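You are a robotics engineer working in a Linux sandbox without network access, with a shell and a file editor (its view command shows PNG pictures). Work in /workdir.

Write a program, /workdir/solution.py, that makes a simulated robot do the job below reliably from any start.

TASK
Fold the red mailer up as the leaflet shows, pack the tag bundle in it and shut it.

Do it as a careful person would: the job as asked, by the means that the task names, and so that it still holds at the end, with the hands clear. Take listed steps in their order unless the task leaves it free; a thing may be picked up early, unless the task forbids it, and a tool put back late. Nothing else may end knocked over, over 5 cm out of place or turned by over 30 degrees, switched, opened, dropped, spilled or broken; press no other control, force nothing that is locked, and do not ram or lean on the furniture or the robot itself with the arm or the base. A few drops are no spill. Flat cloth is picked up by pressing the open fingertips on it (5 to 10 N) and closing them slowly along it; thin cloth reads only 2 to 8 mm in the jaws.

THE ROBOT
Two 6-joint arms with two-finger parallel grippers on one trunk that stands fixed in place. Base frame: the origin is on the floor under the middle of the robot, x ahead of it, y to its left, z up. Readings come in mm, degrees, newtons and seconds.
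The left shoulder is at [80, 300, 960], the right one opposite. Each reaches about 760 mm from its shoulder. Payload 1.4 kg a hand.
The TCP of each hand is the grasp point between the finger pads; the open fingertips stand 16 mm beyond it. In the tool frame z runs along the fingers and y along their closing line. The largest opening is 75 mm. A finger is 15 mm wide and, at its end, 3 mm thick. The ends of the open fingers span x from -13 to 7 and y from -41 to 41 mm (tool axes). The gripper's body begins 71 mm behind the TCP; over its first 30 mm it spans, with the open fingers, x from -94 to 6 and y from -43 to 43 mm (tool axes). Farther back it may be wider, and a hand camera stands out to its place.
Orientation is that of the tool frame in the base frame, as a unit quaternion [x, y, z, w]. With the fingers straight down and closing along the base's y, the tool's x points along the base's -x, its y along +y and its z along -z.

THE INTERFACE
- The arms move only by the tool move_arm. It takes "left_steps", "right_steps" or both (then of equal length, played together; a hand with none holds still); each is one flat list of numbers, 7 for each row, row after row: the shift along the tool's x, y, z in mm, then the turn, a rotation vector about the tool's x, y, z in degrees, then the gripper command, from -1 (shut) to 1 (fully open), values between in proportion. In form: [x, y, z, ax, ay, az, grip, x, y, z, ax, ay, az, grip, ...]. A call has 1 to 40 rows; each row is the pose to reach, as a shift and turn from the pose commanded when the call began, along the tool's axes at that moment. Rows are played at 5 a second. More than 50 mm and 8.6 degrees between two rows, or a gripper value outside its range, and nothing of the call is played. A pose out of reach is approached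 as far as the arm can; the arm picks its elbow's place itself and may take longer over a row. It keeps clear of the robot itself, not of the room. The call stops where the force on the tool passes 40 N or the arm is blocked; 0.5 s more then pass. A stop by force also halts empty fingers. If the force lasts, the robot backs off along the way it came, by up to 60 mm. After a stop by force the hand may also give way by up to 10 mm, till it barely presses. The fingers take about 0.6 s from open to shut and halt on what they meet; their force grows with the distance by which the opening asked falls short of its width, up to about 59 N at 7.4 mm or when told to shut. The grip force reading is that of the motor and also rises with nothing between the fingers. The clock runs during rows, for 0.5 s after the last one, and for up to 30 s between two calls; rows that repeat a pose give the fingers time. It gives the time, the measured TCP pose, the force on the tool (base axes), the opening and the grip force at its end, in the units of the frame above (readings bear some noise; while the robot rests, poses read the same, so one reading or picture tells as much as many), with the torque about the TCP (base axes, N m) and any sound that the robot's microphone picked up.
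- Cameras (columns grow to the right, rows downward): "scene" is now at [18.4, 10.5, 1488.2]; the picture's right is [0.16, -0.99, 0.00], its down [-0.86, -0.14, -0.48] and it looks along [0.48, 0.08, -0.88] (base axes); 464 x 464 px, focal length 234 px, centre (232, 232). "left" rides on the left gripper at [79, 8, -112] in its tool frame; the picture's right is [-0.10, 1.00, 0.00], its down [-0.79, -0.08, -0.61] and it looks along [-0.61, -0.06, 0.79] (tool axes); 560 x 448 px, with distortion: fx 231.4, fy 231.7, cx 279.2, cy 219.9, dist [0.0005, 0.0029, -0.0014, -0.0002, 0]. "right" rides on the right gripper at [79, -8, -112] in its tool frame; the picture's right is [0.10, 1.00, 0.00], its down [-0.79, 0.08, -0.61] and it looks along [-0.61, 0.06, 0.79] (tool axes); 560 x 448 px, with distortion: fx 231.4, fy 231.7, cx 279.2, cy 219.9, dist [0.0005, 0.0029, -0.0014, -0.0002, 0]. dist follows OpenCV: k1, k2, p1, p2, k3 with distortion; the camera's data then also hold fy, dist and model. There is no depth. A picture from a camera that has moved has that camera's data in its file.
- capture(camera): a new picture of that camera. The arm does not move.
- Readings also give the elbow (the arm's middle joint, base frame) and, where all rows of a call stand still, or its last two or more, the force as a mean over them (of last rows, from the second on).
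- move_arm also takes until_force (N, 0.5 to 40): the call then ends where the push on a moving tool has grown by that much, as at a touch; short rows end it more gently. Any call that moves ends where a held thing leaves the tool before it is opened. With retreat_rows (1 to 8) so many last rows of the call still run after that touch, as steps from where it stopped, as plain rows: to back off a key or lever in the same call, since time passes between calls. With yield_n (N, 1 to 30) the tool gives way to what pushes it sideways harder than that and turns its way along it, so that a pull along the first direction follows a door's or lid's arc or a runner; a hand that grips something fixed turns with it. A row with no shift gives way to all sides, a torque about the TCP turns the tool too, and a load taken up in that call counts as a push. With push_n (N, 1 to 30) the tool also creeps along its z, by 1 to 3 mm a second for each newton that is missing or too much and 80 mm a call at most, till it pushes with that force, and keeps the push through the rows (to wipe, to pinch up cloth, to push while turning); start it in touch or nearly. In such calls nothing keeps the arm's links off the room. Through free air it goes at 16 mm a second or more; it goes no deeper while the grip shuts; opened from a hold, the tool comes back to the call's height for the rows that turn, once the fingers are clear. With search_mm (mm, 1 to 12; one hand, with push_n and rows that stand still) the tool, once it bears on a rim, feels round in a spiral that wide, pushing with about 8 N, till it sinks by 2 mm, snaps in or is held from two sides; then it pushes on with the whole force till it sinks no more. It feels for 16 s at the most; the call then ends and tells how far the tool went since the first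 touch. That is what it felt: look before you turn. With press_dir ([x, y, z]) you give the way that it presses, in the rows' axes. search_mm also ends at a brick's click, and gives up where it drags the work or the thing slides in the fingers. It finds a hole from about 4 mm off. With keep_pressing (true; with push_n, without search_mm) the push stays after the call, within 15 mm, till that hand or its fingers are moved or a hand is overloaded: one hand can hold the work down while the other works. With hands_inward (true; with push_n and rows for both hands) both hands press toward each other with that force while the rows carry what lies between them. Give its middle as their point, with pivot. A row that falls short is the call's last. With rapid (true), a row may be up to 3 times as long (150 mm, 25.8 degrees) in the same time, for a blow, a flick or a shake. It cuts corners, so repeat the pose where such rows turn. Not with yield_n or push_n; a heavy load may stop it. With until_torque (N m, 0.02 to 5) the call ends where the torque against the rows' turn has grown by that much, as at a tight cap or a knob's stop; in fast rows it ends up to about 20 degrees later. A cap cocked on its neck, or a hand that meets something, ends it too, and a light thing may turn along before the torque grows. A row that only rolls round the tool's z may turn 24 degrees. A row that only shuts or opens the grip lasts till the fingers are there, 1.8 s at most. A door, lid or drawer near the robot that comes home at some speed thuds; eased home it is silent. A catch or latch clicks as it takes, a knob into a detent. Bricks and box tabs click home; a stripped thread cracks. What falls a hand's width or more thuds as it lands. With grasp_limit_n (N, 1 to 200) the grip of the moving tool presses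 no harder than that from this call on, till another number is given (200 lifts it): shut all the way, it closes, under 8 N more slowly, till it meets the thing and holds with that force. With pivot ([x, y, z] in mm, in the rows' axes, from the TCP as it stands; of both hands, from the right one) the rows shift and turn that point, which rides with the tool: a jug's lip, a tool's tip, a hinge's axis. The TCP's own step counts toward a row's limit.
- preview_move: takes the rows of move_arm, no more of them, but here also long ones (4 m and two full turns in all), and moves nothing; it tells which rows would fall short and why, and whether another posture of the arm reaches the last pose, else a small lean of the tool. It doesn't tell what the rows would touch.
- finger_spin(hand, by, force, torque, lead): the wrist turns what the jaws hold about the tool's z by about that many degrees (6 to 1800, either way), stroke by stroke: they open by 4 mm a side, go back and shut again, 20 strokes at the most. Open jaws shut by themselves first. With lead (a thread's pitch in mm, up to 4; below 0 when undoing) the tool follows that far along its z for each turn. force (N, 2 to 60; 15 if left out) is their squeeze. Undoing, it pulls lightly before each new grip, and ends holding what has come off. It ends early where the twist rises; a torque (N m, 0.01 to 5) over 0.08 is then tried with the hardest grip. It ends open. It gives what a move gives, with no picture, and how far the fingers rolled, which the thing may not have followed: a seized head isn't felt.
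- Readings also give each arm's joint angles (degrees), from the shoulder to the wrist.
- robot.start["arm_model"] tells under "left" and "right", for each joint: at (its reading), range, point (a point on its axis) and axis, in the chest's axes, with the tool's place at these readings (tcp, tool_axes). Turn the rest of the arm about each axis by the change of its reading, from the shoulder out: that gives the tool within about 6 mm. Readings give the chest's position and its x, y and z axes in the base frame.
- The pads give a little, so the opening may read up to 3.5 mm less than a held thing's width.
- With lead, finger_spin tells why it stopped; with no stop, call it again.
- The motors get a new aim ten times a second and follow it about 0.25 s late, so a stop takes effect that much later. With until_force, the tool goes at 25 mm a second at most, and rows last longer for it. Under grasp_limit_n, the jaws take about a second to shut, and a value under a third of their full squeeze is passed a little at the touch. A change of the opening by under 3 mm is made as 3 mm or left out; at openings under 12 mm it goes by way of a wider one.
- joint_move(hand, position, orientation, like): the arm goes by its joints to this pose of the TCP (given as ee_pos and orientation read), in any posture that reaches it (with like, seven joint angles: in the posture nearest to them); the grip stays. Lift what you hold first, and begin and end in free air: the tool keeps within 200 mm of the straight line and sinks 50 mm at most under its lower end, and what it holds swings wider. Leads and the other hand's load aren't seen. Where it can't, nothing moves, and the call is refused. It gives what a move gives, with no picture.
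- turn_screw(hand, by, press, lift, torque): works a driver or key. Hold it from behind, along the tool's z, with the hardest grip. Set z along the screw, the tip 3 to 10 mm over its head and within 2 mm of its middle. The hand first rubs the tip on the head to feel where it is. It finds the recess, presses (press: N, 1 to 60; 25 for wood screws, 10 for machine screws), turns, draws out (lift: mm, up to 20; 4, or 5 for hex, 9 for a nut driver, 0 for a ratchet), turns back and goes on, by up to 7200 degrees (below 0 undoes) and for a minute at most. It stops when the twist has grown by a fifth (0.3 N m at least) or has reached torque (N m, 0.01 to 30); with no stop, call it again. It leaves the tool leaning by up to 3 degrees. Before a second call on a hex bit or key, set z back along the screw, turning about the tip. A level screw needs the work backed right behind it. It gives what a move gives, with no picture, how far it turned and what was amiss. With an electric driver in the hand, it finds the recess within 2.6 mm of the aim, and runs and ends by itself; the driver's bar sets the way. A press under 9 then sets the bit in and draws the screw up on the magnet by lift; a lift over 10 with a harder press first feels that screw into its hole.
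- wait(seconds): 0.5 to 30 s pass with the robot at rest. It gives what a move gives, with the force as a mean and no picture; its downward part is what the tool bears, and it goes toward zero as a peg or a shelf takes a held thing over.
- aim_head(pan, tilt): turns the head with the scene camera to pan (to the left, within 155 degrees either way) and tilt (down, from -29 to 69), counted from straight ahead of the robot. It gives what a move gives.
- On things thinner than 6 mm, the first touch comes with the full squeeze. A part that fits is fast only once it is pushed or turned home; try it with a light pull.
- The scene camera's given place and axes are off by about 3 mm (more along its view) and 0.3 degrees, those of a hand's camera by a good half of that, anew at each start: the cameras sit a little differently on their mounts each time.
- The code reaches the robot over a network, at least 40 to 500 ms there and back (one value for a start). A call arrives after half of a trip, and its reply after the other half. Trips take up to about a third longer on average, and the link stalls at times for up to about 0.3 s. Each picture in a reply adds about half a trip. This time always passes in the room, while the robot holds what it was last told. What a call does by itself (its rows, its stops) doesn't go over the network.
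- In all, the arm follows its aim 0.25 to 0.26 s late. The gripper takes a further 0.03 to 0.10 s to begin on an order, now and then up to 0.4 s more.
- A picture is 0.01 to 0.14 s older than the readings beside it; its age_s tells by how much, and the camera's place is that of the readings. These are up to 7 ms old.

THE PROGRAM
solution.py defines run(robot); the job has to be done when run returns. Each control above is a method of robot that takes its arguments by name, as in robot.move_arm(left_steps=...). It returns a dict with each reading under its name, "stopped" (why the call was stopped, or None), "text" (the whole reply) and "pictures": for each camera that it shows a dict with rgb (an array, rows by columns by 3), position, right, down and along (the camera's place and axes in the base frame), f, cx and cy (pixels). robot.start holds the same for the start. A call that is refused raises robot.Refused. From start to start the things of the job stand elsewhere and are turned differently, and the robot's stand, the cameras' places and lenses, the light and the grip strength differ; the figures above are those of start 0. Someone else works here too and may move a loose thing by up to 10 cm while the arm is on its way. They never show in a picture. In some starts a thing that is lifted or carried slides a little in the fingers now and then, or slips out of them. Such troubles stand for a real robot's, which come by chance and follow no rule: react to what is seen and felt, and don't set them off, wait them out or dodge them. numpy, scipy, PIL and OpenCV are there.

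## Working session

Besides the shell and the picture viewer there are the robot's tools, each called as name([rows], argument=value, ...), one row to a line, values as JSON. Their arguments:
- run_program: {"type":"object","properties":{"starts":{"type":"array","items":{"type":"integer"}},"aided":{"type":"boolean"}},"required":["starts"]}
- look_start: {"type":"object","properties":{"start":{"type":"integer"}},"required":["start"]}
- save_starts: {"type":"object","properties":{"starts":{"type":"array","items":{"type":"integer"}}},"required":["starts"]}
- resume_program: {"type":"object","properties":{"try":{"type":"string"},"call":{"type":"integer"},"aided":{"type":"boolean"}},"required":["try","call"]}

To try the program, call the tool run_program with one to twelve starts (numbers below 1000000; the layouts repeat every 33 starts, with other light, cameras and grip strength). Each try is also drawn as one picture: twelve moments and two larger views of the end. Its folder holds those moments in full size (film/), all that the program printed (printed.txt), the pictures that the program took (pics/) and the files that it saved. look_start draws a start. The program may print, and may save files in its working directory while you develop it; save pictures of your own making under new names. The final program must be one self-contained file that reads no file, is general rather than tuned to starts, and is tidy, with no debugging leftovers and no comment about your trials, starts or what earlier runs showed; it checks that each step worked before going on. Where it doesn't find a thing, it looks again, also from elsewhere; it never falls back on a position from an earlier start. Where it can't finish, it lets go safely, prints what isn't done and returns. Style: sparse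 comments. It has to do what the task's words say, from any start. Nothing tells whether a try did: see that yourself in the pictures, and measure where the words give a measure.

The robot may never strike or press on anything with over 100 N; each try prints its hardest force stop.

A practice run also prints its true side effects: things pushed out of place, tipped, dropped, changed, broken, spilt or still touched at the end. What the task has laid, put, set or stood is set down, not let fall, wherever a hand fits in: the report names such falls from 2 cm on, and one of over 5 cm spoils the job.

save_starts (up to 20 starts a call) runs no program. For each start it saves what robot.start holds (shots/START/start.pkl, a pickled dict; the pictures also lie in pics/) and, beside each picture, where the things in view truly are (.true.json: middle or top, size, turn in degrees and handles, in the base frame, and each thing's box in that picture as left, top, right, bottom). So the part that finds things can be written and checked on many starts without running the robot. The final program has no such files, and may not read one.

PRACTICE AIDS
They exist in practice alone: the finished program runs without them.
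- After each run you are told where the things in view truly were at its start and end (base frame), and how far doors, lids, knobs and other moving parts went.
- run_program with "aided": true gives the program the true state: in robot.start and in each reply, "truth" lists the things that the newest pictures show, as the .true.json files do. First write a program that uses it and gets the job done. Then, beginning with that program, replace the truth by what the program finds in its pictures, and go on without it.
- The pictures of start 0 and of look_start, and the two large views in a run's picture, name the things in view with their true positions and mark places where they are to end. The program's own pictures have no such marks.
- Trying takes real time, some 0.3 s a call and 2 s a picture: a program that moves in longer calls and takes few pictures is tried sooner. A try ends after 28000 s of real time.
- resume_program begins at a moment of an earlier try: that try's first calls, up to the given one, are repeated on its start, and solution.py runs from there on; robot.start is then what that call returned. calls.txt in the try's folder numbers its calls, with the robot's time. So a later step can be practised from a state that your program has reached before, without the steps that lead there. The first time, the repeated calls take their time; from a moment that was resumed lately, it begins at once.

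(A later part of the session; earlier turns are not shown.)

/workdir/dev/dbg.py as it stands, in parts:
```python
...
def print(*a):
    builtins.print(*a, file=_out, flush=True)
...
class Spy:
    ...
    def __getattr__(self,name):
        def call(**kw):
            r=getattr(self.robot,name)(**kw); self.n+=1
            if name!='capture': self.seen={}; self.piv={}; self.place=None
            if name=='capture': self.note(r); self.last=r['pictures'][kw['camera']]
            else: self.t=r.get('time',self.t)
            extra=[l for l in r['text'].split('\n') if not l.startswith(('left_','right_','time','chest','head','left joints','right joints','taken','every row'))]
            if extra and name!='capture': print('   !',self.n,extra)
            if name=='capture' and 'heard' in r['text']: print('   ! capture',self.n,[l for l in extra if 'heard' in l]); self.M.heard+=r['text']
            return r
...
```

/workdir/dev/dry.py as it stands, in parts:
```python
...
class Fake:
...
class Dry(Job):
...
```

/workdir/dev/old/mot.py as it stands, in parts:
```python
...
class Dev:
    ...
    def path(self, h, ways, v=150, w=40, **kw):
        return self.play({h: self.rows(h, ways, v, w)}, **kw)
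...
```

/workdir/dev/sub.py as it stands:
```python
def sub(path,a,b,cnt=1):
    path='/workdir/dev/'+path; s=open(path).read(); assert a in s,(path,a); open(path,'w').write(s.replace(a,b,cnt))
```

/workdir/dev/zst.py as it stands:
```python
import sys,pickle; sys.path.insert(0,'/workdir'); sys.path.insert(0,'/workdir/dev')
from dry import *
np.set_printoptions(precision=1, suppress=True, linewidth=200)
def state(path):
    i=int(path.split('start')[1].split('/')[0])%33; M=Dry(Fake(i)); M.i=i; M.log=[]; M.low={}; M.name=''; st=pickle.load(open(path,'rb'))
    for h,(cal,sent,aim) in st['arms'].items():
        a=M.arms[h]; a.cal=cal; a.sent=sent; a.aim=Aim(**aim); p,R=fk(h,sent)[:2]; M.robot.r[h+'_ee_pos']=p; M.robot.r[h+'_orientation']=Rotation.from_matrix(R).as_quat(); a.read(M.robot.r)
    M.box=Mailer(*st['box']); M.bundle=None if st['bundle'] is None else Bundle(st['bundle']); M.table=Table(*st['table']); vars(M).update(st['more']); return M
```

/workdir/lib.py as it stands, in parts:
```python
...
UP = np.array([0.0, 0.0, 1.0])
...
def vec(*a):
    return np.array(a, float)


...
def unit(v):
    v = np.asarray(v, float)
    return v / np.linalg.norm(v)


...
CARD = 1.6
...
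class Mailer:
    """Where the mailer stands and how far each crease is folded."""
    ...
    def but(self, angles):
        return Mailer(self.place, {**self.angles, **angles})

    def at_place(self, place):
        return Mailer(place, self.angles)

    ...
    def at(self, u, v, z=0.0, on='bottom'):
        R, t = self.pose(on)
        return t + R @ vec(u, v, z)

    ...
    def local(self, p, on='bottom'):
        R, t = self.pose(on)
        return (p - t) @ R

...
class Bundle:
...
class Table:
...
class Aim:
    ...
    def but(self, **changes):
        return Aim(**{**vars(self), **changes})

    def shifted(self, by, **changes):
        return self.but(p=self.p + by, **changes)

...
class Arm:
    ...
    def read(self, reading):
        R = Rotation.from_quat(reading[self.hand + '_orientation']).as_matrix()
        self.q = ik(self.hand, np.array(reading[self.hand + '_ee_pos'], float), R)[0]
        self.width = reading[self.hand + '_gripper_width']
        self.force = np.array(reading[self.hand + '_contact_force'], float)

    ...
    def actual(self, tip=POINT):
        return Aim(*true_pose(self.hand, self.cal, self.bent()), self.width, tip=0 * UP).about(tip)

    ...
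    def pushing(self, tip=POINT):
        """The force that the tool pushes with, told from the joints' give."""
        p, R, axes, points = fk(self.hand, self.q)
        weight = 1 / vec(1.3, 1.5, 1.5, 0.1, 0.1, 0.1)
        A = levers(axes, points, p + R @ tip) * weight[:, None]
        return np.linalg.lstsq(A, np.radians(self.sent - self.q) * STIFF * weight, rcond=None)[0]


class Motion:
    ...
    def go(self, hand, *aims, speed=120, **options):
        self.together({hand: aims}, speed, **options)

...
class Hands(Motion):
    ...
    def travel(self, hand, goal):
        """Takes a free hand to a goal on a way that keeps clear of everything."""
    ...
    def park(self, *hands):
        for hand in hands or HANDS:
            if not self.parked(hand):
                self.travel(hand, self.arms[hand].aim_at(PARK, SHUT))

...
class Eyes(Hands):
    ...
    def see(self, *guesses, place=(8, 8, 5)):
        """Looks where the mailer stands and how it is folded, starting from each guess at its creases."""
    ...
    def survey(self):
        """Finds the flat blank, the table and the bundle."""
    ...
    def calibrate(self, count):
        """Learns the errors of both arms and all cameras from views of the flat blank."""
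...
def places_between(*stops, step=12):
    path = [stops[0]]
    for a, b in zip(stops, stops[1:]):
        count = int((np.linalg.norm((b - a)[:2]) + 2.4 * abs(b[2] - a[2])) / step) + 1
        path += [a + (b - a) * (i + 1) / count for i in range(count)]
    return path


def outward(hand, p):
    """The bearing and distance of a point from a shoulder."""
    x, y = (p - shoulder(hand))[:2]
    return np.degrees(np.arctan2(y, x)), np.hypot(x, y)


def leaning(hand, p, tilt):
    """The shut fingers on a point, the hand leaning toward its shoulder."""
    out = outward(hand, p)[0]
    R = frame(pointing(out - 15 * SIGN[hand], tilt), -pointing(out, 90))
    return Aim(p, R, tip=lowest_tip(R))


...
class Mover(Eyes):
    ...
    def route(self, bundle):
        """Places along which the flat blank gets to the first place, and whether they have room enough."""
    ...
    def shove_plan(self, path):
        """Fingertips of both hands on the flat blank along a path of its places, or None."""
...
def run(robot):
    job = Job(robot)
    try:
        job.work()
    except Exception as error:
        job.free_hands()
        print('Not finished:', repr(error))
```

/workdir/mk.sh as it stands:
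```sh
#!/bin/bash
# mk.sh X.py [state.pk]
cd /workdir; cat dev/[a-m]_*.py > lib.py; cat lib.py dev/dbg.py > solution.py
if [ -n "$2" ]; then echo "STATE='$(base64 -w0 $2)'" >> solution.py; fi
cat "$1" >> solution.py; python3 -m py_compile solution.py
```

```bash
cd /workdir; for d in runs/100_*; do echo "## $d: $(tail -2 $d/out.txt | tr '\n' ' ' | cut -c1-150)"; grep -A1 Trouble $d/out.txt | grep -v '^--' | cut -c1-170 | head -4; done
```

```text
## runs/100_start15: The mailer is packed and shut. == end call 346 t=683 cpu=24 
## runs/100_start16: The mailer is packed and shut. == end call 359 t=734 cpu=25 
## runs/100_start19: The mailer is packed and shut. == end call 403 t=780 cpu=30 
## runs/100_start21: The mailer is packed and shut. == end call 429 t=869 cpu=30 
## runs/100_start23: Not done: packing the tag bundle, right wing, left wing, shutting the lid == end call 465 t=907 cpu=52 
## runs/100_start24: Not done: finding the things, back wall, front wall, left ears, right ears, right side wall, left side wall, packing the tag bundle, right wing, left 
Trouble: no free way for the right hand
    43 travel:831 < bring_blank:1181 < prepare:1920 < attempt:1966 [ 18.   -6.6  20.9  20.2  40.6 120.5  31.5  27.1 106.9]
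Trouble: no free way for the right hand
    68 travel:831 < bring_blank:1181 < prepare:1920 < attempt:1966 [  1.9  -7.3  21.3  20.7  38.6 120.7  31.5  27.2 168.2]
## runs/100_start25: The mailer is packed and shut. == end call 401 t=744 cpu=28 
Trouble: the tag bundle isn't in the fingers
    281 check_hold:1306 < carry_bundle:1290 < pack:1930 < attempt:1966 [ 12.  547.4 430.7 519.1 153.  249.7  67.   32.9  65.5]
## runs/100_start26: The mailer is packed and shut. == end call 387 t=772 cpu=26 
## runs/100_start27: Not done: right side wall, left side wall, packing the tag bundle, right wing, left wing, shutting the lid == end call 320 t=636 cpu=21 
Trouble: the arm stopped: out of reach
    237 take:659 < play:644 < together:681 < go:671 < lock_side:1727 < side:1758 < attempt:1966 [ 33.  193.8 136.4 125.   81.8 104.9  31.2  17.2 138.1]
Trouble: the arm stopped: out of reach
    259 take:659 < play:644 < together:681 < go:671 < lock_side:1727 < side:1758 < attempt:1966 [ 20.2 119.1  96.9  80.9  90.4 196.3  79.6  21.3 127.4]
## runs/100_start28: Not done: finding the things, back wall, front wall, left ears, right ears, right side wall, left side wall, packing the tag bundle, right wing, left 
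Trouble: the arm stopped: stopped in row 20 (right hand): the force on the tool passed its limit at 40 N (the readings are from after the stop); the commanded pose is now
    150 take:659 < play:644 < together:681 < drag:1162 < bring_blank:1183 < prepare:1920 < attempt:1966 [ 45.9  93.1  42.3  62.9  95.1 156.   31.6  22.  232.8]
Trouble: the arm stopped: stopped in row 18 (right hand): the force on the tool passed its limit at 41 N (the readings are from after the stop); the commanded pose is now
    205 take:659 < play:644 < together:681 < drag:1162 < bring_blank:1183 < prepare:1920 < attempt:1966 [ 46.3  95.4  47.3  64.4 103.2 155.   31.6  22.3 226.6]
## runs/100_start29: Not done: shutting the lid == end call 506 t=1044 cpu=38 
Trouble: the arm stopped: stopped in row 3 (right hand): the force on the tool passed its limit at 40 N (the readings are from after the stop); the commanded pose is now 
    266 take:659 < play:644 < together:681 < go:671 < ears:1658 < attempt:1966 [ 14.8 147.3  90.1  95.2 200.6 205.3  36.6  13.2 104.1]
Trouble: the arm stopped: stopped in row 3 (left hand): the held thing left the tool; the commanded pose is now the measured one
    305 take:659 < play:644 < together:681 < go:671 < let_go:844 < raise_walls:1461 < side:1749 < attempt:1966 [ 21.4 613.2 429.3 497.2 146.  202.3  62.8  28.  177.4]
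## runs/100_start30: The mailer is packed and shut. == end call 395 t=745 cpu=29 
```

```bash
cd /workdir && cat dev/h_move.py
```

```text
# ---------------------------------------------------------------- moving the blank and the bundle about

SPOTS = [vec(u, v, CARD) for u, v in ((-104, 0), (104, 0), (0, 138), (0, 0), (0, -66), (-155, 0), (155, 0), (0, 203))]
BLANK = card_points(Mailer((0, 0, 0)))[::2] - TABLE * UP
GRIP_STYLES = [(tilt, turn, flip) for tilt in (0, 10, 20, 30, 40) for turn in (0, 180) for flip in (1, -1)]


def blank_points(place):
    return BLANK @ spin([0, 0, place[2]]).T + vec(*place[:2], TABLE)


def places_between(*stops, step=12):
    path = [stops[0]]
    for a, b in zip(stops, stops[1:]):
        count = int((np.linalg.norm((b - a)[:2]) + 2.4 * abs(b[2] - a[2])) / step) + 1
        path += [a + (b - a) * (i + 1) / count for i in range(count)]
    return path


def outward(hand, p):
    """The bearing and distance of a point from a shoulder."""
    x, y = (p - shoulder(hand))[:2]
    return np.degrees(np.arctan2(y, x)), np.hypot(x, y)


def leaning(hand, p, tilt):
    """The shut fingers on a point, the hand leaning toward its shoulder."""
    out = outward(hand, p)[0]
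    R = frame(pointing(out - 15 * SIGN[hand], tilt), -pointing(out, 90))
    return Aim(p, R, tip=lowest_tip(R))


def bundle_grip(bundle, style, lift=0.0, width=OPEN):
    tilt, turn, flip = style
    R = bundle.R @ spin([0, 0, turn]) @ frame(vec(-sin(tilt), 0, -cos(tilt)), vec(flip, 0, 0))
    return Aim(bundle.origin + UP * (7 + lift) + R[:, 2] * (8, 8, 0), R, width, tip=lowest_tip(R) * (1, 0, 1))


class Mover(Eyes):
    @property
    def first_place(self):
        """Where the left hand reaches the tip of the flat lid."""
        return vec(max(380, self.table.front + 52), 110, 0)

    @property
    def edge_place(self):
        """Where the front wall sticks out over the table's edge."""
        return vec(self.table.front + 79, 100, -80) if self.table.front < 345 else vec(self.table.front + 73, 100, -90)

    @property
    def bench_place(self):
        return vec(max(410, self.table.front + 54), max(75, self.table.right + 220), -90)

    def blank_room(self, place, bundle):
        points = blank_points(place)
        return min(self.table.leaflet_gap(points), points[:, 0].min() - 130, self.table.margin(Mailer(place).at(0, 45)) - 25,
                   99 if bundle is None else bundle.gap(points))

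    def route(self, bundle):
        """Places along which the flat blank gets to the first place, and whether they have room enough."""
        start, goal = self.box.place, self.first_place
        turn = -wrap(start[2])
        goals = [vec(*goal[:2], start[2] + t) for t in (turn, turn - 360 * np.sign(turn))[:1 + (abs(turn) > 120)]]
        needed = min(self.blank_room(start, bundle) - 3, self.blank_room(goal, bundle) - 3, 18)

        def options():
            yield from ((start, end) for end in goals)
            for dx, dy in ((0, 0), (0, 40), (-30, 40), (0, 80), (30, 40), (-30, 90), (30, 90), (0, 130), (-40, 140), (-30, 0), (0, -40)):
                for end in goals:
                    x, y = goal[:2] + (dx, dy)
                    yield from ((start, vec(x, y, start[2]), end), (start, vec(x, y, end[2]), end),
                                (start, vec(x, y, start[2]), vec(x, y, end[2]), end))

        def room(stops):
            return min(self.blank_room(place, bundle) for place in places_between(*stops, step=25))
        stops = choose(options(), room, needed, -np.inf)
        return stops, room(stops) >= needed

    def shove_plan(self, path):
        """Fingertips of both hands on the flat blank along a path of its places, or None."""
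        checked = [Mailer(path[i]) for i in np.linspace(0, len(path) - 1, 5).astype(int)]
        things = None if self.bundle is None else self.bundle.points()
        best = 2, None
        for spots in ((a, b) for a in SPOTS for b in SPOTS if np.linalg.norm(a - b) > 145):
            points = [[blank.at(*spot) for spot in spots] for blank in checked]
            far = [max(outward(hand, p[k])[1] for p in points) for k, hand in enumerate(HANDS)]
            if max(far) > 640 or min(min(a[1] - b[1] - 10, *map(self.table.margin, (a, b))) for a, b in points) < 12:
                continue
            tilts = [np.clip((d - 440) / 3.6, 12, 44) for d in far]
            aims = [[leaning(hand, p[k], tilts[k]) for k, hand in enumerate(HANDS)] for p in points]
            best = max(best, (min(min(self.room('left', [a], b, things), self.room('right', [b], a, things)) for a, b in aims),
                              (spots, tilts)), key=lambda x: x[0])
            if best[0] > 12:
                break
        if best[1]:
            return {hand: [leaning(hand, Mailer(place).at(*spot), tilt) for place in path]
                    for hand, spot, tilt in zip(HANDS, *best[1])}

    def drag(self, rows, force):
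        """Presses fingertips down, takes along what lies under them, and lifts them."""
        self.together({h: [r[0].shifted(UP * 3), r[0].but(push=-UP * 4), r[0].but(push=-UP * force)] for h, r in rows.items()}, 50)
        pulls = {}
        for hand, aims in rows.items():
            ways = np.gradient([a.p for a in aims], axis=0)
            ways /= np.linalg.norm(ways, axis=1, keepdims=True) + 0.5
            drawn = [a.but(push=force * (0.55 * way - UP)) for a, way in zip(aims, ways)]
            pulls[hand] = drawn + [drawn[-1], aims[-1].but(push=-force * UP)]
        self.together(pulls, 80)
        self.together({hand: [aims[-1], aims[-1].shifted(UP * 30)] for hand, aims in rows.items()}, 60)

    def bring_blank(self):
        """Shoves and turns the flat blank to the first place."""
        for _ in range(16):
            blank = self.box
            miss = self.first_place - blank.place
            if np.abs(miss[:2]).max() < 15 and abs(wrap(miss[2])) < 7:
                return self.park()
            *stops, end = self.route(self.bundle)[0]
            past = end - stops[-1]
            path = places_between(*stops, end + np.clip(past / 2, (-4, -4, -8), (4, 4, 8)))
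            plans = (self.shove_plan(path[:count]) for count in dict.fromkeys(min(n, len(path)) for n in (16, 12, 9, 6, 3)))
            rows = next(filter(None, plans), None) or self.pull_plan()
            for hand in HANDS:
                if hand not in rows or self.room(OTHER[hand], [rows.get(OTHER[hand], rows[hand])[0]], alone=False) < 10:
                    self.park(hand)
            for hand, aims in rows.items():
                self.travel(hand, aims[0].shifted(UP * 30))
            if apart(self.see(), blank) < 8:
                self.drag(rows, 14)
                self.box = blank.at_place(path[len(next(iter(rows.values()))) - 1] if len(rows) == 2 else (*self.first_place[:2], blank.place[2]))
                self.see(place=(15, 15, 12))
        raise Trouble("the flat mailer doesn't go to its place")

    def pull_plan(self):
        """One fingertip draws the blank to where both hands reach it."""
        start, end = self.box.at(0, 25, CARD), self.box.at_place((*self.first_place[:2], self.box.place[2])).at(0, 25, CARD)
        hand = min(HANDS, key=lambda h: outward(h, start)[1])
        tilt = np.clip((outward(hand, start)[1] - 440) / 3.6, 12, 44)
        return {hand: [leaning(hand, start + (end - start) * t, tilt) for t in np.linspace(0, 1, int(np.linalg.norm(end - start) / 12) + 2)]}

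    def bundle_room(self, bundle):
        """How far a bundle stays from where the mailer is going to be worked on."""
        blanks = [blank_points(place) for place in places_between(self.first_place, self.edge_place, step=50)]
        side = np.mgrid[-75:76:15, -245:1:15, 0:1].reshape(3, -1).T + vec(*self.bench_place[:2], TABLE)
        return bundle.gap(np.vstack(blanks + [side, blank_points(self.bench_place)]))

    def clear_bundle(self):
        """Puts the bundle aside if it lies in the way of the folding."""
        for _ in range(3):
            bundle = self.bundle or self.find_bundle()
            if (bundle.gap(card_points(self.box)) > 3 and self.bundle_room(bundle) > 8 and self.route(bundle)[1]
                    and outward('right', bundle.origin)[1] < 625):
                return self.park()
            table, card = self.table, card_points(self.box)

            def merit(place):
                gaps = (self.bundle_room(place), place.gap(card), table.leaflet_gap(place.points()) - 15, table.margin(place.origin) - 15,
                        place.origin[1] - table.right - 30 * abs(sin(place.place[2])))
                return min(*gaps, 30) + min(gaps) / 10 - max(outward('right', place.origin)[1] - 520, 0) / 6 - apart(place, bundle) / 100
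            places = [Bundle((x, y, turn)) for x in np.arange(table.front + 60, table.front + 400, 25)
                      for y in table.right + vec(42, 65, 90) for turn in (0, 25, 55, 90)]
            places = sorted(places, key=merit, reverse=True)[:14]
            places = [place for place in places[:8] if self.route(place)[1]] + places
            if not any(self.carry_bundle(place) for place in places):
                self.drag_bundle(places[0].origin)
            self.park()
            self.see()
            self.find_bundle()

    def in_box(self, bundle):
        u, v, _ = self.box.local(bundle.origin)
        return self.box.angles['outer', 1] > 80 and abs(u) < SIDE and abs(v) < WALL

    def way_over_table(self, goal):
        """Places and heights that take the bundle, low over the table, to its goal or to the side of the box."""
        start, stops = self.bundle.place, [goal.place]
        if self.in_box(self.bundle):
            return [(self.bundle, 6)]
        if self.in_box(goal):
            u, v, _ = self.box.local(self.bundle.origin)
            stops = [vec(*self.box.at(u, v)[:2], bundle.place[2])
                     for u, v, bundle in ((max(u, 195), v, self.bundle), (195, -8, goal), (168, -8, goal))]
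        places = [Bundle(place) for place in places_between(start, *stops, step=35)]
        walls = card_points(self.box)
        walls = walls[np.abs(walls[:, 2] - TABLE - 25) < 18]
        low = 12 if not len(walls) or min(place.gap(walls) for place in places[1:]) > 6 else 56
        return [(place, low) for place in places]

    def way_down(self, start, goal):
        """Places and heights that take the bundle on to its goal, only just over the box's wall."""
        if not self.in_box(goal):
            return [(goal, 6), (goal, 0)]
        stops = [] if self.in_box(start) else [(155, -10, 58), (90, -8, 58), (25, -5, 57), (0, -2, 54)]
        return [(Bundle(goal.place + (*self.box.way(u, v)[:2], 0)), up) for u, v, up in stops + [(0, 0, 7), (0, 0, CARD)]]

    def carry_plan(self, goal):
        """A style of grip and the goal, turned either way round, that the right arm reaches all the way; or None."""
        card = card_points(self.box, ['bottom'])
        card = card[card[:, 2] > TABLE + 4]

        def room(plan):
            style, end = plan
            ends = [bundle_grip(self.bundle, style, 60), bundle_grip(end, style, 56)]
            if self.room('right', ends) < 4:
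                return self.gaps.min()
            stops = [(self.bundle, 0)] + self.way_over_table(end) + self.way_down(self.bundle, end)
            way = [bundle_grip(place, style, up, 58) for place, up in stops]
            # over the box, the hand may nudge the open lid
            spare = [-4 if not self.in_box(place) else 3 if up > 30 else 13 for place, up in stops]
            return min(self.room('right', ends + way), *(hand_gap(aim, card).min(initial=99) + x for aim, x in zip(way, spare)))
        goals = [Bundle(goal.like(self.bundle).place + (0, 0, turn)) for turn in (0, 180, -180)]
        goals = [end for end in goals if abs(end.place[2] - self.bundle.place[2]) < 140]
        plan = choose(((style, end) for style in GRIP_STYLES for end in goals), room, 8, -np.inf)
        return plan if room(plan) >= 4 else None

    def carry_bundle(self, goal):
        """Takes the bundle to a place on the table or in the box; False if the arm can't."""
        hand = 'right'
        for _ in range(4):
            plan = self.carry_plan(goal)
            if plan is None:
                return False
            style, goal = plan
            self.travel(hand, bundle_grip(self.bundle, style, 60))
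            expected, self.bundle = self.bundle, search_bundle(self.look(hand), self.bundle.origin) or self.find_bundle()
            self.bundled()  #D
            self.bundle = self.bundle.like(expected)
            if apart(self.bundle, expected) < 9 and not self.parked(hand):
                break
        else:
            raise Trouble("the tag bundle doesn't lie still")
        start, box, way = self.bundle, self.box, self.way_over_table(goal)
        grasp = bundle_grip(start, style, CARD, 66) if self.in_box(start) else bundle_grip(start, style)
        self.go(hand, grasp.shifted(UP * 45), grasp, speed=80)
        self.go(hand, *[grasp.but(width=SHUT)] * 6, grasp_limit_n=20)
        self.check_hold()
        self.bundle = None
        self.go(hand, *[bundle_grip(place, style, up, SHUT) for place, up in way])
        if self.in_box(goal):
            goal = Bundle(goal.place + self.see().place - box.place)
        *way, over, put = (bundle_grip(place, style, up, SHUT) for place, up in way[-1:] + self.way_down(start, goal))
        self.check_hold()
        self.go(hand, *way)
        self.check_hold()
        self.go(hand, over, put.but(push=-UP * 3), speed=50)
        self.go(hand, *[put.but(width=61)] * 3, put.shifted(UP * 20, width=61), put.shifted(UP * 55, width=61), speed=80)
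        self.bundle = goal
        return True

    def check_hold(self):
        if not 48 < self.arms['right'].width < 60:
            raise Trouble("the tag bundle isn't in the fingers")

    def drag_bundle(self, goal):
        """Draws the bundle over the table with a fingertip on its top."""
        hand = 'right'
        for _ in range(4):
            bundle = self.bundle
            along = np.clip((shoulder(hand) - bundle.origin) @ bundle.R[:, 0] / 10, -25, 25) * bundle.R[:, 0]
            start, end = (p + along + UP * Bundle.SIZE[2] for p in (bundle.origin, goal))

            def fingertip(p, roll, azimuth):
                out, far = outward(hand, p)
                tilt = np.clip((max(far, outward(hand, start)[1] - 60) - 430) / 4, 20, 64)
                R = frame(pointing(out + azimuth, tilt), -pointing(out + azimuth, 90)) @ spin([0, 0, roll])
                return Aim(p, R, tip=lowest_tip(R))
            path = np.linspace(start, end, int(np.linalg.norm(end - start) / 12) + 2)
            ways = ([fingertip(p, roll, azimuth) for p in path] for azimuth in (0, 20, 35) for roll in (0, 90, -90, 45, -45))
            rows = choose(ways, lambda aims: self.room(hand, aims[::3], card=card_points(self.box)))
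            self.travel(hand, rows[0].shifted(UP * 35))
            self.bundle = search_bundle(self.look(hand), bundle.origin) or search_bundle(self.look('scene')) or bundle
            self.bundled()  #D
            if np.linalg.norm(self.bundle.origin - bundle.origin) < 10:
                self.drag({hand: rows}, 7)
                self.bundle = Bundle((*goal[:2], bundle.place[2]))
                return
        raise Trouble("the tag bundle doesn't lie still")
```

```bash
cd /workdir && sed -n '/^== 5/,$p' runs/100_start27/out.txt | cut -c1-230 | head -24; echo; cut -c1-200 runs/100_start24/out.txt | head -24; echo; cut -c1-200 runs/100_start28/out.txt | head -40
```

```text
== 5 right side wall call 200 t=424 cpu=15
 203 raise_walls sl [412.  77. -90.] e[ 0.5 -1.2 -0.2] 0.86/396 front=56 back=50 lid=-16 Lfe=88 Lbe=90 Ro=-0 Rt=-1? Ri=3? Rfe=91 Rbe=92
 207 raise_walls sl [411.  78. -90.] e[-0.4 -0.3 -0.3] 0.89/366 front=70 back=69 lid=-20 Lfe=88/93 Lbe=90 Ro=1 Rt=-4? Ri=4? Rfe=89 Rbe=91
    alongs [34.1 32.5] [-76.5   1.2  47.5] 44.7
 210 raise_walls sl [412.  78. -90.] e[ 0.  -0.4 -0.2] 0.79/341 front=90 back=89 lid=-17 Lfe=88 Lbe=90 Ro=1 Rt=-5? Ri=4? Rfe=96/90 Rbe=93
    alongs [33.1 33.4] [-77.7   0.1  37.9] 15.5
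 213 raise_walls sl [412.  78. -90.] e[ 0.1 -0.6  0. ] 0.89/486 front=67 back=67 lid=-20 Lfe=87 Lbe=89 Ro=0 Rt=-4? Ri=4? Rfe=90 Rbe=92
 216 raise_walls sl [412.  77. -90.] e[ 0.7 -1.  -0.2] 0.90/406 front=67 back=67 lid=-18 Lfe=87 Lbe=91 Ro=1? Rt=-2? Ri=2? Rfe=90 Rbe=91
 220 raise_walls sl [411.  78. -90.] e[-0.5 -0.4 -0.3] 0.90/346 front=72 back=71 lid=-20 Lfe=87/93 Lbe=91 Ro=1? Rt=-5? Ri=4? Rfe=88 Rbe=90
    alongs [26.5 27.9] [-76.9  -0.3  48. ] 55.3
 223 raise_walls sl [412.  78. -90.] e[ 0.3 -0.  -0.2] 0.82/318 front=90 back=91 lid=-17 Lfe=87/94 Lbe=91 Ro=0 Rt=-4? Ri=5? Rfe=95/90 Rbe=91
    alongs [25.1 27. ] [-76.3  -1.2  41.4] 28.6
 230 lift_side slr [413.  76. -90.] e[ 1.5 -2.2 -0.4] 0.84/445 front=90 back=90 lid=-18 Lfe=87/94 Lbe=93 Ro=-0 Rt=20 Ri=3 Rfe=94 Rbe=91
   ! 237 ['right hand out of reach, approached as far as the arm can: row 5 (row 5: the arm would meet the other arm; short by 5.0 mm and 0.0 degrees)']
Trouble: the arm stopped: out of reach
    237 take:659 < play:644 < together:681 < go:671 < lock_side:1727 < side:1758 < attempt:1966 [ 33.  193.8 136.4 125.   81.8 104.9  31.2  17.2 138.1]
 243 attempt s [411.  78. -90.] e[-0.3 -1.  -0.6] 0.86/319 front=90? back=81? lid=-19? Lfe=87/92 Lbe=91 Ro=91? Rt=50? Ri=50? Rfe=90? Rbe=86?
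 246 raise_walls sl [411.  79. -90.] e[-0.3 -0.4 -0.3] 0.86/395 front=81 back=80 lid=-17 Lfe=87/92 Lbe=91 Ro=90 Rt=45/79 Ri=50/100 Rfe=105? Rbe=86?
 250 raise_walls sl [411.  79. -90.] e[ 0.1 -0.2 -0.2] 0.81/362 front=85 back=80 lid=-17 Lfe=87/92 Lbe=91 Ro=90? Rt=53/79 Ri=50/100 Rfe=109? Rbe=85/90
    alongs [29.3 26.6] [-76.6   3.2  43.6] 35.1
 253 raise_walls sl [411.  80. -90.] e[ 0.3  0.1 -0.1] 0.83/394 front=87 back=90 lid=-16 Lfe=87/92 Lbe=91 Ro=91 Rt=51/82 Ri=50/97 Rfe=109? Rbe=87?
    alongs [32.2 26.4] [-78.3   2.   40.7] 24.6
   ! 259 ['right hand out of reach, approached as far as the arm can: row 4 (row 4: the arm would meet the other arm; short by 4.0 mm and 0.0 degrees)']
Trouble: the arm stopped: out of reach

== 0 finding the things call 0 t=0 cpu=0
 3 stock [334.8  26.1 -56.3] [-0.4  3.6  0.3] table 220 -266 418 [ 604. -152.]
   3 bundle [ 495.  -136.  -151.5] 0.62 [ 3.4  0.4 -0.8] ([492.0, -140.0, 751.0], 0)
 4 calibrate s [334.  26. -56.] e[-0.3 -0.  -0. ] 0.93/301 
   sights  l1.00/208/17 l0.91/240/15 l0.97/186/13 r1.00/171/9 r0.95/156/7 r0.98/196/8 s0.93/300/12 cost 16.5 n 82 shift [-3.3 -3.5 -0.1]
 20 stock [331.1  22.6 -56.4] [-3.9 -0.1  0.2] table 216 -270 408 [ 594. -158.]
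   20 bundle [ 486.  -139.  -151.5] 0.59 [-2.1  1.1 -0.7] ([492.0, -140.0, 751.0], 0)
   22 bundle [ 488. -141. -150.] 0.91 [-0.1 -0.9  0.8] ([492.0, -140.0, 751.0], 0)
 30 clear_bundle s [331.  22. -56.] e[-0.4 -0.9  0.1] 0.93/300 
   31 bundle [ 273.  -207.   -91.5] 0.72 [-2.1 -0.9 -0.7] ([279.0, -206.0, 751.0], 0)
 36 bring_blank slr [333.  23. -56.] e[ 1.2  0.3 -0.1] 0.98/458 
 42 bring_blank slr [365.  86. -22.] e[ 1.1  1.  -0.2] 0.96/469 
Trouble: no free way for the right hand
    43 travel:831 < bring_blank:1181 < prepare:1920 < attempt:1966 [ 18.   -6.6  20.9  20.2  40.6 120.5  31.5  27.1 106.9]
 50 stock [363.   84.4 -22.1] [-5.2 -0.3  0. ] table 216 -270 408 [ 594. -158.]
   50 bundle [ 273. -207.  -90.] 0.72 [-0.8 -0.7  1. ] ([279.0, -206.0, 751.0], 0)
 51 calibrate s [363.  84. -22.] e[-0.5  0.1  0. ] 0.94/303 
   sights  l0.90/224/3 l0.99/230/4 l0.99/190/2 r0.99/199/1 r0.98/283/2 r0.98/266/4 s0.93/302/5 cost 33.6 n 124 shift [-4.4 -4.1 -0.1  0.6 -0.2 -0.1]
 67 stock [363.1  84.3 -22.2] [-5.  -0.4  0. ] table 216 -270 406 [ 592. -156.]
   67 bundle [ 272. -207.  -90.] 0.72 [-2.  -0.6  1. ] ([279.0, -206.0, 751.0], 0)
Trouble: no free way for the right hand
    68 travel:831 < bring_blank:1181 < prepare:1920 < attempt:1966 [  1.9  -7.3  21.3  20.7  38.6 120.7  31.5  27.2 168.2]
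 73 stock [362.9  83.8 -22.2] [-5.2 -0.9  0. ] table 216 -270 406 [ 592. -158.]
   73 bundle [ 272. -207.  -90.] 0.73 [-1.8 -0.1  1. ] ([279.0, -206.0, 751.0], 0)

== 0 finding the things call 0 t=0 cpu=0
 3 stock [ 472.7  117.6 -132.2] [ 1.7 -0.4 -0.2] table 322 -272 406 [698. -52.]
   3 bundle [ 634. -126. -114.] 0.8 [ 2.3 -2.6  1.2] ([630.0, -123.0, 751.0], 0)
 4 calibrate s [ 472.  118. -132.] e[-0.3  0.3  0. ] 0.98/313 
   sights  l1.00/232/13 l1.00/173/10 l0.98/215/9 r1.00/232/3 r0.99/295/2 r1.00/246/3 s0.98/313/5 cost 21.3 n 82 shift [-1.3  1.4  0.2]
 20 stock [ 471.1  119.2 -132. ] [0.1 1.2 0. ] table 320 -268 408 [692. -48.]
   20 bundle [ 629. -123. -114.] 0.8 [-1.1 -1.2  1. ] ([630.0, -123.0, 751.0], 0)
 25 bring_blank slr [ 471.  119. -132.] e[ 0.8 -0.7 -0.1] 0.98/490 
 31 bring_blank slr [ 443.  102. -179.] e[ 0.  -1.5 -0. ] 0.87/477 
 36 bring_blank slr [ 443.  103. -179.] e[ 0.3 -1.1  0. ] 0.88/449 
 42 bring_blank slr [ 405.  131. -138.] e[ 0.5 -0.9 -0. ] 0.83/397 
 48 bring_blank slr [ 405.  131. -138.] e[ 0.8 -0.5 -0.1] 0.80/324 
 54 bring_blank slr [ 395.  128. -133.] e[0.4 0.  0. ] 0.79/308 
 59 bring_blank slr [ 396.  127. -133.] e[ 0.7 -0.6  0. ] 0.82/400 
 65 bring_blank slr [ 371.  126. -100.] e[ 0.7 -0.1 -0.1] 0.75/343 
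 71 bring_blank slr [ 371.  125. -101.] e[ 0.5 -1.  -0.2] 0.78/403 
 77 bring_blank slr [343. 168. -75.] e[0.7 0.2 0.1] 0.85/431 
 82 bring_blank slr [343. 166. -75.] e[ 0.4 -1.1 -0. ] 0.83/496 
 88 bring_blank slr [327. 164. -55.] e[1.  0.3 0.1] 0.84/428 
 93 bring_blank slr [326. 163. -55.] e[ 0.5 -1.  -0.1] 0.83/421 
 99 bring_blank slr [306. 156. -47.] e[0.4 0.6 0. ] 0.79/406 
 104 bring_blank slr [306. 155. -47.] e[ 0.5 -0.3 -0. ] 0.75/359 
 110 bring_blank slr [293. 152. -45.] e[ 0.4  0.1 -0. ] 0.77/387 
 115 bring_blank slr [293. 151. -45.] e[ 0.4 -0.6  0. ] 0.74/354 
 121 bring_blank slr [294. 150. -43.] e[ 0.8  0.2 -0.1] 0.76/379 
 126 bring_blank slr [294. 150. -43.] e[ 1.1 -0.3 -0.1] 0.74/351 
 132 bring_blank slr [296. 148. -41.] e[0.9 0.1 0. ] 0.76/378 
 137 bring_blank slr [296. 148. -41.] e[ 0.9 -0.   0. ] 0.73/343 
 143 bring_blank slr [294. 144. -40.] e[ 0.6  0.  -0. ] 0.74/363 
 148 bring_blank slr [294. 144. -40.] e[ 0.6 -0.   0. ] 0.73/342 
   ! 150 ['stops so far: 1, the hardest at 40 N', 'stopped in row 20 (right hand): the force on the tool passed its limit at 40 N (the readings are from after the stop); the commanded pose is now the 
Trouble: the arm stopped: stopped in row 20 (right hand): the force on the tool passed its limit at 40 N (the readings are from after the stop); the commanded pose is now the measured one
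    150 take:659 < play:644 < together:681 < drag:1162 < bring_blank:1183 < prepare:1920 < attempt:1966 [ 45.9  93.1  42.3  62.9  95.1 156.   31.6  22.  232.8]
   ! 151 ['stops so far: 1, the hardest at 40 N']
   ! 152 ['stops so far: 1, the hardest at 40 N']
   ! 153 ['stops so far: 1, the hardest at 40 N']
   ! 154 ['stops so far: 1, the hardest at 40 N']
   ! 155 ['stops so far: 1, the hardest at 40 N']
   ! 156 ['stops so far: 1, the hardest at 40 N']
   ! 157 ['stops so far: 1, the hardest at 40 N']
```

View /workdir/runs/100_start28/film.png

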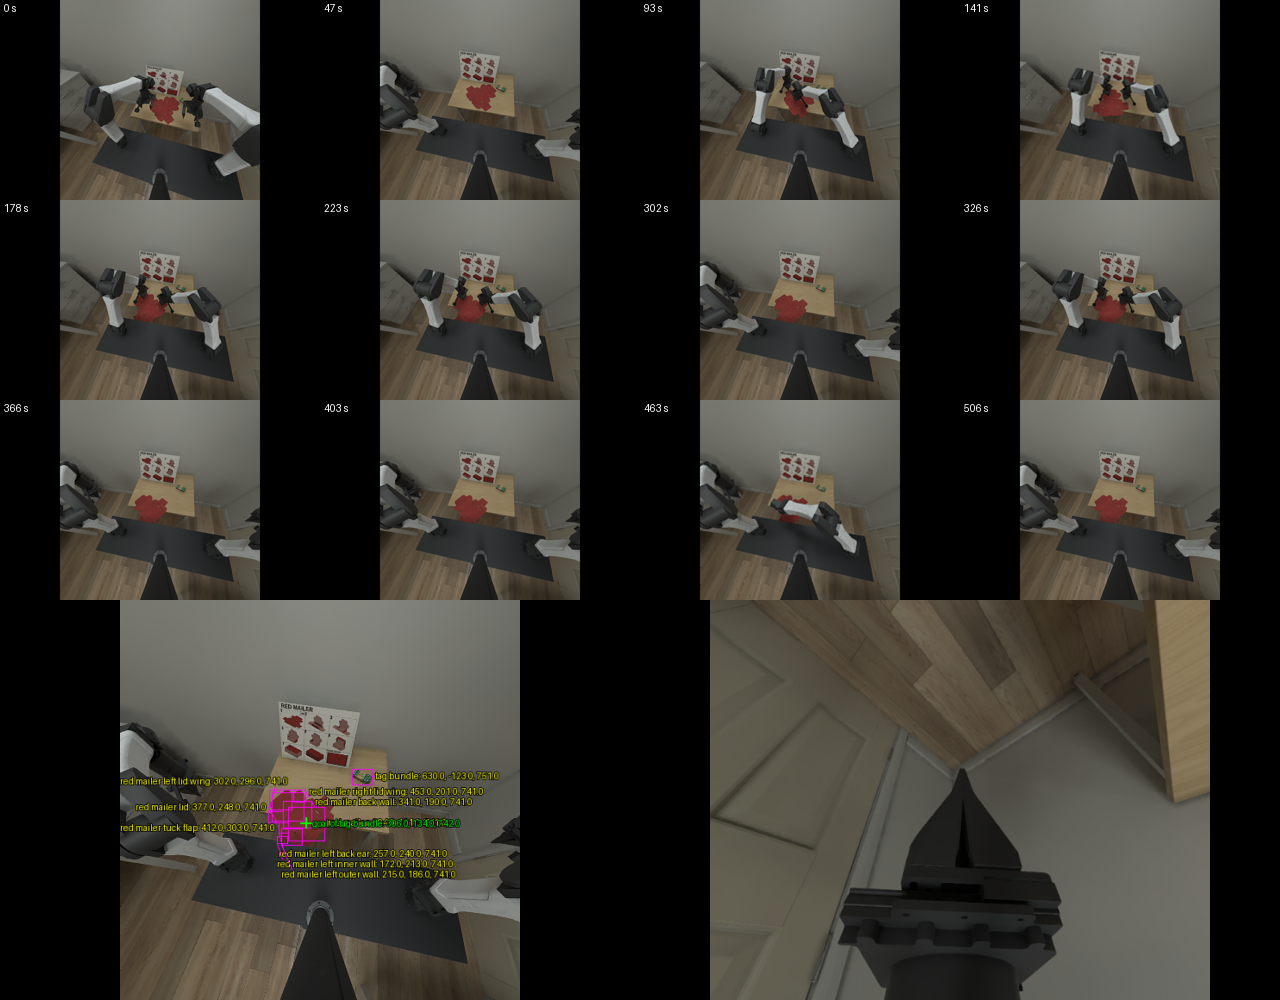

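```bash
cd /workdir && ls runs/100_start28/pics | grep png | head -70 | tr '\n' ' '; cat dev/zraw.py | head -30; cat sheet.py | head -30
```

```text
000_left.png 000_right.png 000_scene.png 003_scene.png 004_scene.png 007_left.png 010_left.png 012_left.png 017_right.png 019_right.png 022_right.png 024_scene.png 025_scene.png 029_scene.png 030_left.png 031_right.png 036_scene.png 037_left.png 038_right.png 041_scene.png 042_left.png 043_right.png 048_scene.png 049_left.png 050_right.png 055_scene.png 056_left.png 057_right.png 062_scene.png 063_left.png 064_right.png 067_scene.png 068_left.png 069_right.png 074_scene.png 075_left.png 076_right.png 081_scene.png 082_left.png 083_right.png 088_scene.png 089_left.png 090_right.png 093_scene.png 094_left.png 095_right.png 100_scene.png 101_left.png 102_right.png 105_scene.png 106_left.png 107_right.png 112_scene.png 113_left.png 114_right.png 117_scene.png 118_left.png 119_right.png 124_scene.png 125_left.png 126_right.png 129_scene.png 130_left.png 131_right.png 136_scene.png 137_left.png 138_right.png 141_scene.png 142_left.png 143_right.png import sys; sys.path.insert(0,'/workdir/dev')
from zsee import *
# zraw.py u,v,z radius see.pk... : crops of the views about a point of the box
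u,v_,z=map(float,sys.argv[1].split(',')); rad=float(sys.argv[2]); ims=[]; size=360
for p in sys.argv[3:]:
    d=load('runs/'+p); m=Mailer(*d['fit']); row=[]
    for v in d['views'][:3]:
        P=m.at(u,v_,z); c=v.project(P); r=rad*v.focal[0]/np.linalg.norm(P-v.position); k=size/(2*r)
        A=np.array([[k,0,size/2-k*c[0]],[0,k,size/2-k*c[1]]]); im=cv2.warpAffine(np.clip(v.rgb*1.4,0,255).astype(np.uint8),A,(size,size),flags=cv2.INTER_CUBIC)
        if v.camera!='scene': im=cv2.rotate(im,cv2.ROTATE_180)
        cv2.putText(im,p[:-3]+v.camera[0],(4,16),0,0.5,(255,255,0),1); row.append(im)
    ims.append(row)
n=max(map(len,ims)); cv2.imwrite('v/a.png',np.hstack([np.vstack(r+[r[0]*0]*(n-len(r))) for r in ims])[...,::-1])
import sys,glob,pickle,cv2,numpy as np,os
# usage: sheet.py run names... [-c cols] [-s scale] [-r x0,y0,x1,y1]
a=sys.argv[1:]; opt={'-c':3,'-s':1.0,'-r':None,'-o':'v/a.png'}
for k in list(opt):
    if k in a:
        i=a.index(k); opt[k]=a[i+1]; del a[i:i+2]
run=f'runs/{a[0]}' if os.path.isdir(f'runs/{a[0]}') else sorted(glob.glob(f'runs/{a[0]}*'))[-1] if a[0]!='last' else sorted(glob.glob('runs/*'))[-1]
ims=[]
for n in a[1:]:
    fs=sorted(glob.glob(f'{run}/{n}.pkl'),key=os.path.getmtime) or sorted(glob.glob(f'{run}/{n}.png')) or sorted(glob.glob(f'{run}/pics/{n}.png'))
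    fs.sort()
    for f in fs:
        im=pickle.load(open(f,'rb'))[0]['rgb'][:,:,::-1].copy() if f.endswith('pkl') else cv2.imread(f)
        if im.shape[:2]==(448,560):
            im=cv2.rotate(im,cv2.ROTATE_180)
            if opt['-r']:
                x0,y0,x1,y1=map(int,opt['-r'].split(',')); im=im[y0:y1,x0:x1]
        elif im.shape[:2]==(464,464): im=cv2.resize(im[110:334,92:372],(560,448),interpolation=cv2.INTER_CUBIC)
        if ims: im=cv2.resize(im,ims[0].shape[1::-1],interpolation=cv2.INTER_CUBIC)
        else: im=cv2.resize(im,None,fx=float(opt['-s']),fy=float(opt['-s']),interpolation=cv2.INTER_CUBIC)
        im=cv2.convertScaleAbs(im,alpha=1.45)
        cv2.putText(im,os.path.basename(f)[:-4],(4,16),0,0.55,(0,255,255),2)
        ims.append(im)
c=min(int(opt['-c']),len(ims))
while len(ims)%c: ims.append(ims[0]*0)
cv2.imwrite(opt['-o'],np.vstack([np.hstack(ims[i:i+c]) for i in range(0,len(ims),c)]))
```

```bash
cd /workdir/dev && cat > zq.py <<'EOF'
from zst import *
import re,glob
def shoves(run):
    txt=open(f'../runs/{run}/out.txt').read(); i=int(run.split('start')[1])%33
    M=Dry(Fake(i)); M.i=i; M.log=[]; M.low={}; M.name=''
    tb=re.findall(r'table (\S+) (\S+) (\S+) \[\s*(\S+)\s+(\S+?)\s*\]',txt)[1]; M.table=Table(*map(float,tb[:3]),np.array(tb[3:],float))
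    P=[]; b=None
    for l in txt.split('== 1')[0].split('\n'):
        m=re.match(r'\s+\d+ bundle \[\s*(\S+)\s+(\S+)\s+(\S+?)\s*\]',l)
        if m: b=Bundle(np.array(m.groups(),float))
        m=re.match(r' (\d+) bring_blank \w+ \[\s*(\S+)\s+(\S+)\s+(\S+?)\s*\]',l)
        if m: P.append((np.array(m.groups()[1:],float),b))
    print('##',run,'front',M.table.front)
    for (a,b),(c,_) in list(zip(P[::2],P[1::2]))[:9]:
        M.box=Mailer(a); M.bundle=b
        *stops,end=M.route(M.bundle)[0]; past=end-stops[-1]; path=places_between(*stops,end+np.clip(past/2,(-4,-4,-8),(4,4,8)))
        plans=(M.shove_plan(path[:count]) for count in dict.fromkeys(min(n,len(path)) for n in (16,12,9,6,3)))
        rows=next(filter(None,plans),None)
        if not rows: print('pull'); continue
        n=len(rows['left']); sp={h:M.box.local(r[0].p)[:2].round() for h,r in rows.items()}
        C=Mailer(c); slip={h:(C.at(*sp[h])-rows[h][-1].p)[:2].round() for h in rows}; mv={h:(r[-1].p-r[0].p)[:2].round() for h,r in rows.items()}
        print(a,'->',path[n-1].round(),'got',c,*[f"{h[0]}{sp[h]} t{np.degrees(np.arccos(-rows[h][0].R[2,2])):.0f} mv{mv[h]} slip{slip[h]}" for h in rows])
for r in sys.argv[1:]: shoves(r)
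EOF
python3 zq.py 100_start28 100_start21 100_start29 100_start26 100_start19 | sed 's/  */ /g; s/\. / /g; s/\.\]/]/g'
```

```text
## 100_start28 front 320.0
[ 471 119 -132] -> [ 446 116 -195] got [ 443 102 -179] l[-104 -0] t25 mv[ 5 -108] slip[ 1 16] r[ 0 138] t44 mv[-164 -44] slip[ 36 -18]
[ 443 103 -179] -> [ 420 107 -115] got [ 405 131 -138] l[-104 -0] t24 mv[-82 96] slip[18 -0] r[ -0 138] t44 mv[100 83] slip[-48 -19]
[ 405 131 -138] -> [392 120 -72] got [ 395 128 -133] l[-155 0] t12 mv[-177 32] slip[158 -25] r[0 0] t31 mv[-13 -11] slip[3 8]
[ 396 127 -133] -> [389 120 -83] got [ 371 126 -100] l[-104 -0] t12 mv[-91 20] slip[13 6] r[ 0 138] t44 mv[ 29 104] slip[-19 -34]
[ 371 125 -101] -> [379 113 -33] got [343 168 -75] l[ 0 138] t14 mv[-52 130] slip[ 22 -25] r[104 0] t28 mv[115 34] slip[-97 11]
[343 166 -75] -> [370 127 -21] got [327 164 -55] l[ -0 138] t12 mv[-57 54] slip[ 21 -13] r[104 0] t34 mv[97 24] slip[-80 -11]
[326 163 -55] -> [370 120 -8] got [306 156 -47] l[ -0 138] t12 mv[-51 15] slip[19 -7] r[104 0] t39 mv[87 28] slip[-96 -26]
[306 155 -47] -> [368 116 -4] got [293 152 -45] l[ -0 138] t12 mv[-31 5] slip[14 -4] r[104 0] t39 mv[94 31] slip[-105 -31]
[293 151 -45] -> [361 117 -5] got [294 150 -43] l[ 0 138] t12 mv[-17 6] slip[14 -4] r[104 0] t37 mv[98 30] slip[-95 -29]
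## 100_start21 front 318.0
[ 464 250 -124] -> [ 449 225 -167] got [ 453 220 -163] l[-104 0] t15 mv[ 28 -87] slip[3 1] r[104 -0] t38 mv[-58 37] slip[ 6 -11]
[ 454 220 -163] -> [ 429 183 -107] got [ 427 190 -115] l[-104 -0] t16 mv[-94 32] slip[12 2] r[104 0] t36 mv[ 43 -106] slip[-15 12]
[ 427 190 -115] -> [404 152 -59] got [400 156 -66] l[-104 -0] t12 mv[-121 -43] slip[ 7 10] r[104 0] t27 mv[ 74 -33] slip[-15 -2]
[401 155 -66] -> [382 118 -10] got [378 144 -29] l[ 0 138] t12 mv[-120 43] slip[38 11] r[104 -0] t40 mv[41 39] slip[-16 -6]
[379 145 -29] -> [380 106 8] got [374 122 -4] l[ 0 138] t12 mv[-85 -23] slip[22 17] r[104 -0] t44 mv[14 26] slip[-6 -6]
## 100_start29 front 272.0
[465 234 177] -> [438 196 122] got [449 213 136] l[104 -0] t12 mv[23 45] slip[-10 1] r[ 0 138] t34 mv[-137 27] slip[ 33 -10]
[450 213 136] -> [422 173 82] got [331 151 135] l[104 0] t12 mv[62 -9] slip[-179 -51] r[ 0 138] t28 mv[-69 78] slip[ -52 -139]
[331 150 135] -> [342 141 183] got [324 149 171] l[ 0 -66] t12 mv[-40 10] slip[-4 7] r[-155 0] t44 mv[ 56 110] slip[-20 -25]
[324 148 171] -> [344 134 235] got [ 329 156 -141] l[-104 -0] t12 mv[-24 88] slip[7 2] r[ 0 138] t26 mv[155 44] slip[-41 -7]
[ 329 155 -141] -> [352 135 -79] got [332 142 -91] l[-104 -0] t12 mv[-78 16] slip[2 9] r[ -0 138] t44 mv[ 71 113] slip[-17 -22]
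[332 142 -91] -> [362 121 -34] got [356 143 -50] l[ -0 138] t12 mv[-31 96] slip[23 -4] r[104 0] t25 mv[118 25] slip[-25 0]
[356 142 -50] -> [382 108 4] got [371 123 -8] l[ -0 138] t12 mv[-90 15] slip[18 14] r[104 0] t43 mv[63 54] slip[-12 -8]
[370 123 -8] -> [384 106 4] got [384 111 2] l[ -0 138] t12 mv[-15 -16] slip[5 5] r[104 0] t43 mv[15 5] slip[0 1]
## 100_start26 front 320.0
[478 17 71] -> [423 69 29] got [428 53 39] l[104 0] t14 mv[3 4] slip[-6 -0] r[-104 -0] t12 mv[-112 100] slip[ 15 -32]
[427 54 39] -> [379 110 -5] got [388 89 9] l[ -0 138] t12 mv[51 86] slip[-25 -22] r[104 0] t44 mv[-25 -18] slip[8 4]
[387 90 9] -> [376 114 -4] got [383 103 3] l[ -0 138] t12 mv[22 25] slip[-12 -11] r[104 -0] t42 mv[-10 -0] slip[7 3]
## 100_start19 front 318.0
[ 457 192 -116] -> [422 155 -63] got [414 160 -67] l[-104 -0] t12 mv[-128 -38] slip[-1 8] r[104 0] t30 mv[ 58 -36] slip[-15 2]
[415 159 -67] -> [387 121 -13] got [382 144 -29] l[ -0 138] t14 mv[-123 42] slip[30 9] r[104 -0] t40 mv[33 34] slip[-15 -3]
[383 145 -30] -> [378 106 8] got [372 125 -5] l[ 0 138] t12 mv[-93 -22] slip[25 20] r[104 0] t43 mv[ 8 27] slip[-6 -5]
[371 125 -5] -> [384 106 2] got [385 109 2] l[ 0 138] t12 mv[ -5 -19] slip[2 3] r[104 0] t42 mv[13 -5] slip[1 2]
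```

```bash
cd /workdir && python3 - <<'EOF'
import sys; sys.path.insert(0,'dev')
from sub import sub
sub('dbg.py',"'taken','every row'","'taken','every row','stops so far'")
EOF
cat > dev/x3.py <<'EOF'
USE_TRUTH=False; ONCE=True; SAVE=False
def one(M,hand,spot,move,force,speed,tilt):
    b=M.box; p=b.at(*spot,CARD); rows=[leaning(hand,p+vec(*move,0)*t,tilt) for t in np.linspace(0,1,6)]
    M.travel(hand,rows[0].shifted(UP*30))
    M.go(hand,rows[0].shifted(UP*3),rows[0].but(push=-UP*4),rows[0].but(push=-UP*force),speed=50)
    a0=M.arms[hand].actual(rows[0].tip); way=unit(vec(*move,0))
    M.go(hand,*[r.but(push=force*(0.55*way-UP)) for r in rows],speed=speed)
    arm=M.arms[hand]; a1=arm.actual(rows[0].tip); F=arm.pushing(a1.tip); G=-arm.force
    M.go(hand,rows[-1].but(push=-UP*force),rows[-1].shifted(UP*30),speed=60); M.box=b.at_place(b.place+(*move,0)); c=M.see(place=(25,25,15))
    print('  ',hand,spot,'N',force,'v',speed,'tilt',tilt,'tip',(a1.p-a0.p)@way,'card',round((c.at(*spot)-b.at(*spot))@way,1),'F',round(F@way,1),round(F[2],1),'read',round(G@way,1),round(G[2],1))
def main(M,S):
    M.survey(); M.calibrate(3)
    for hand,spot in (('left',(-104,0)),('left',(0,0)),('right',(104,0))):
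        for force,speed in ((14,80),(6,80),(14,200)):
            t=float(np.clip((outward(hand,M.box.at(*spot))[1]-400)/3.6,12,44))
            one(M,hand,spot,(-50,0),force,speed,t); one(M,hand,spot,(50,0),force,speed,t)
        M.park()
EOF
./mk.sh dev/x3.py
```

```text
(no output)
```

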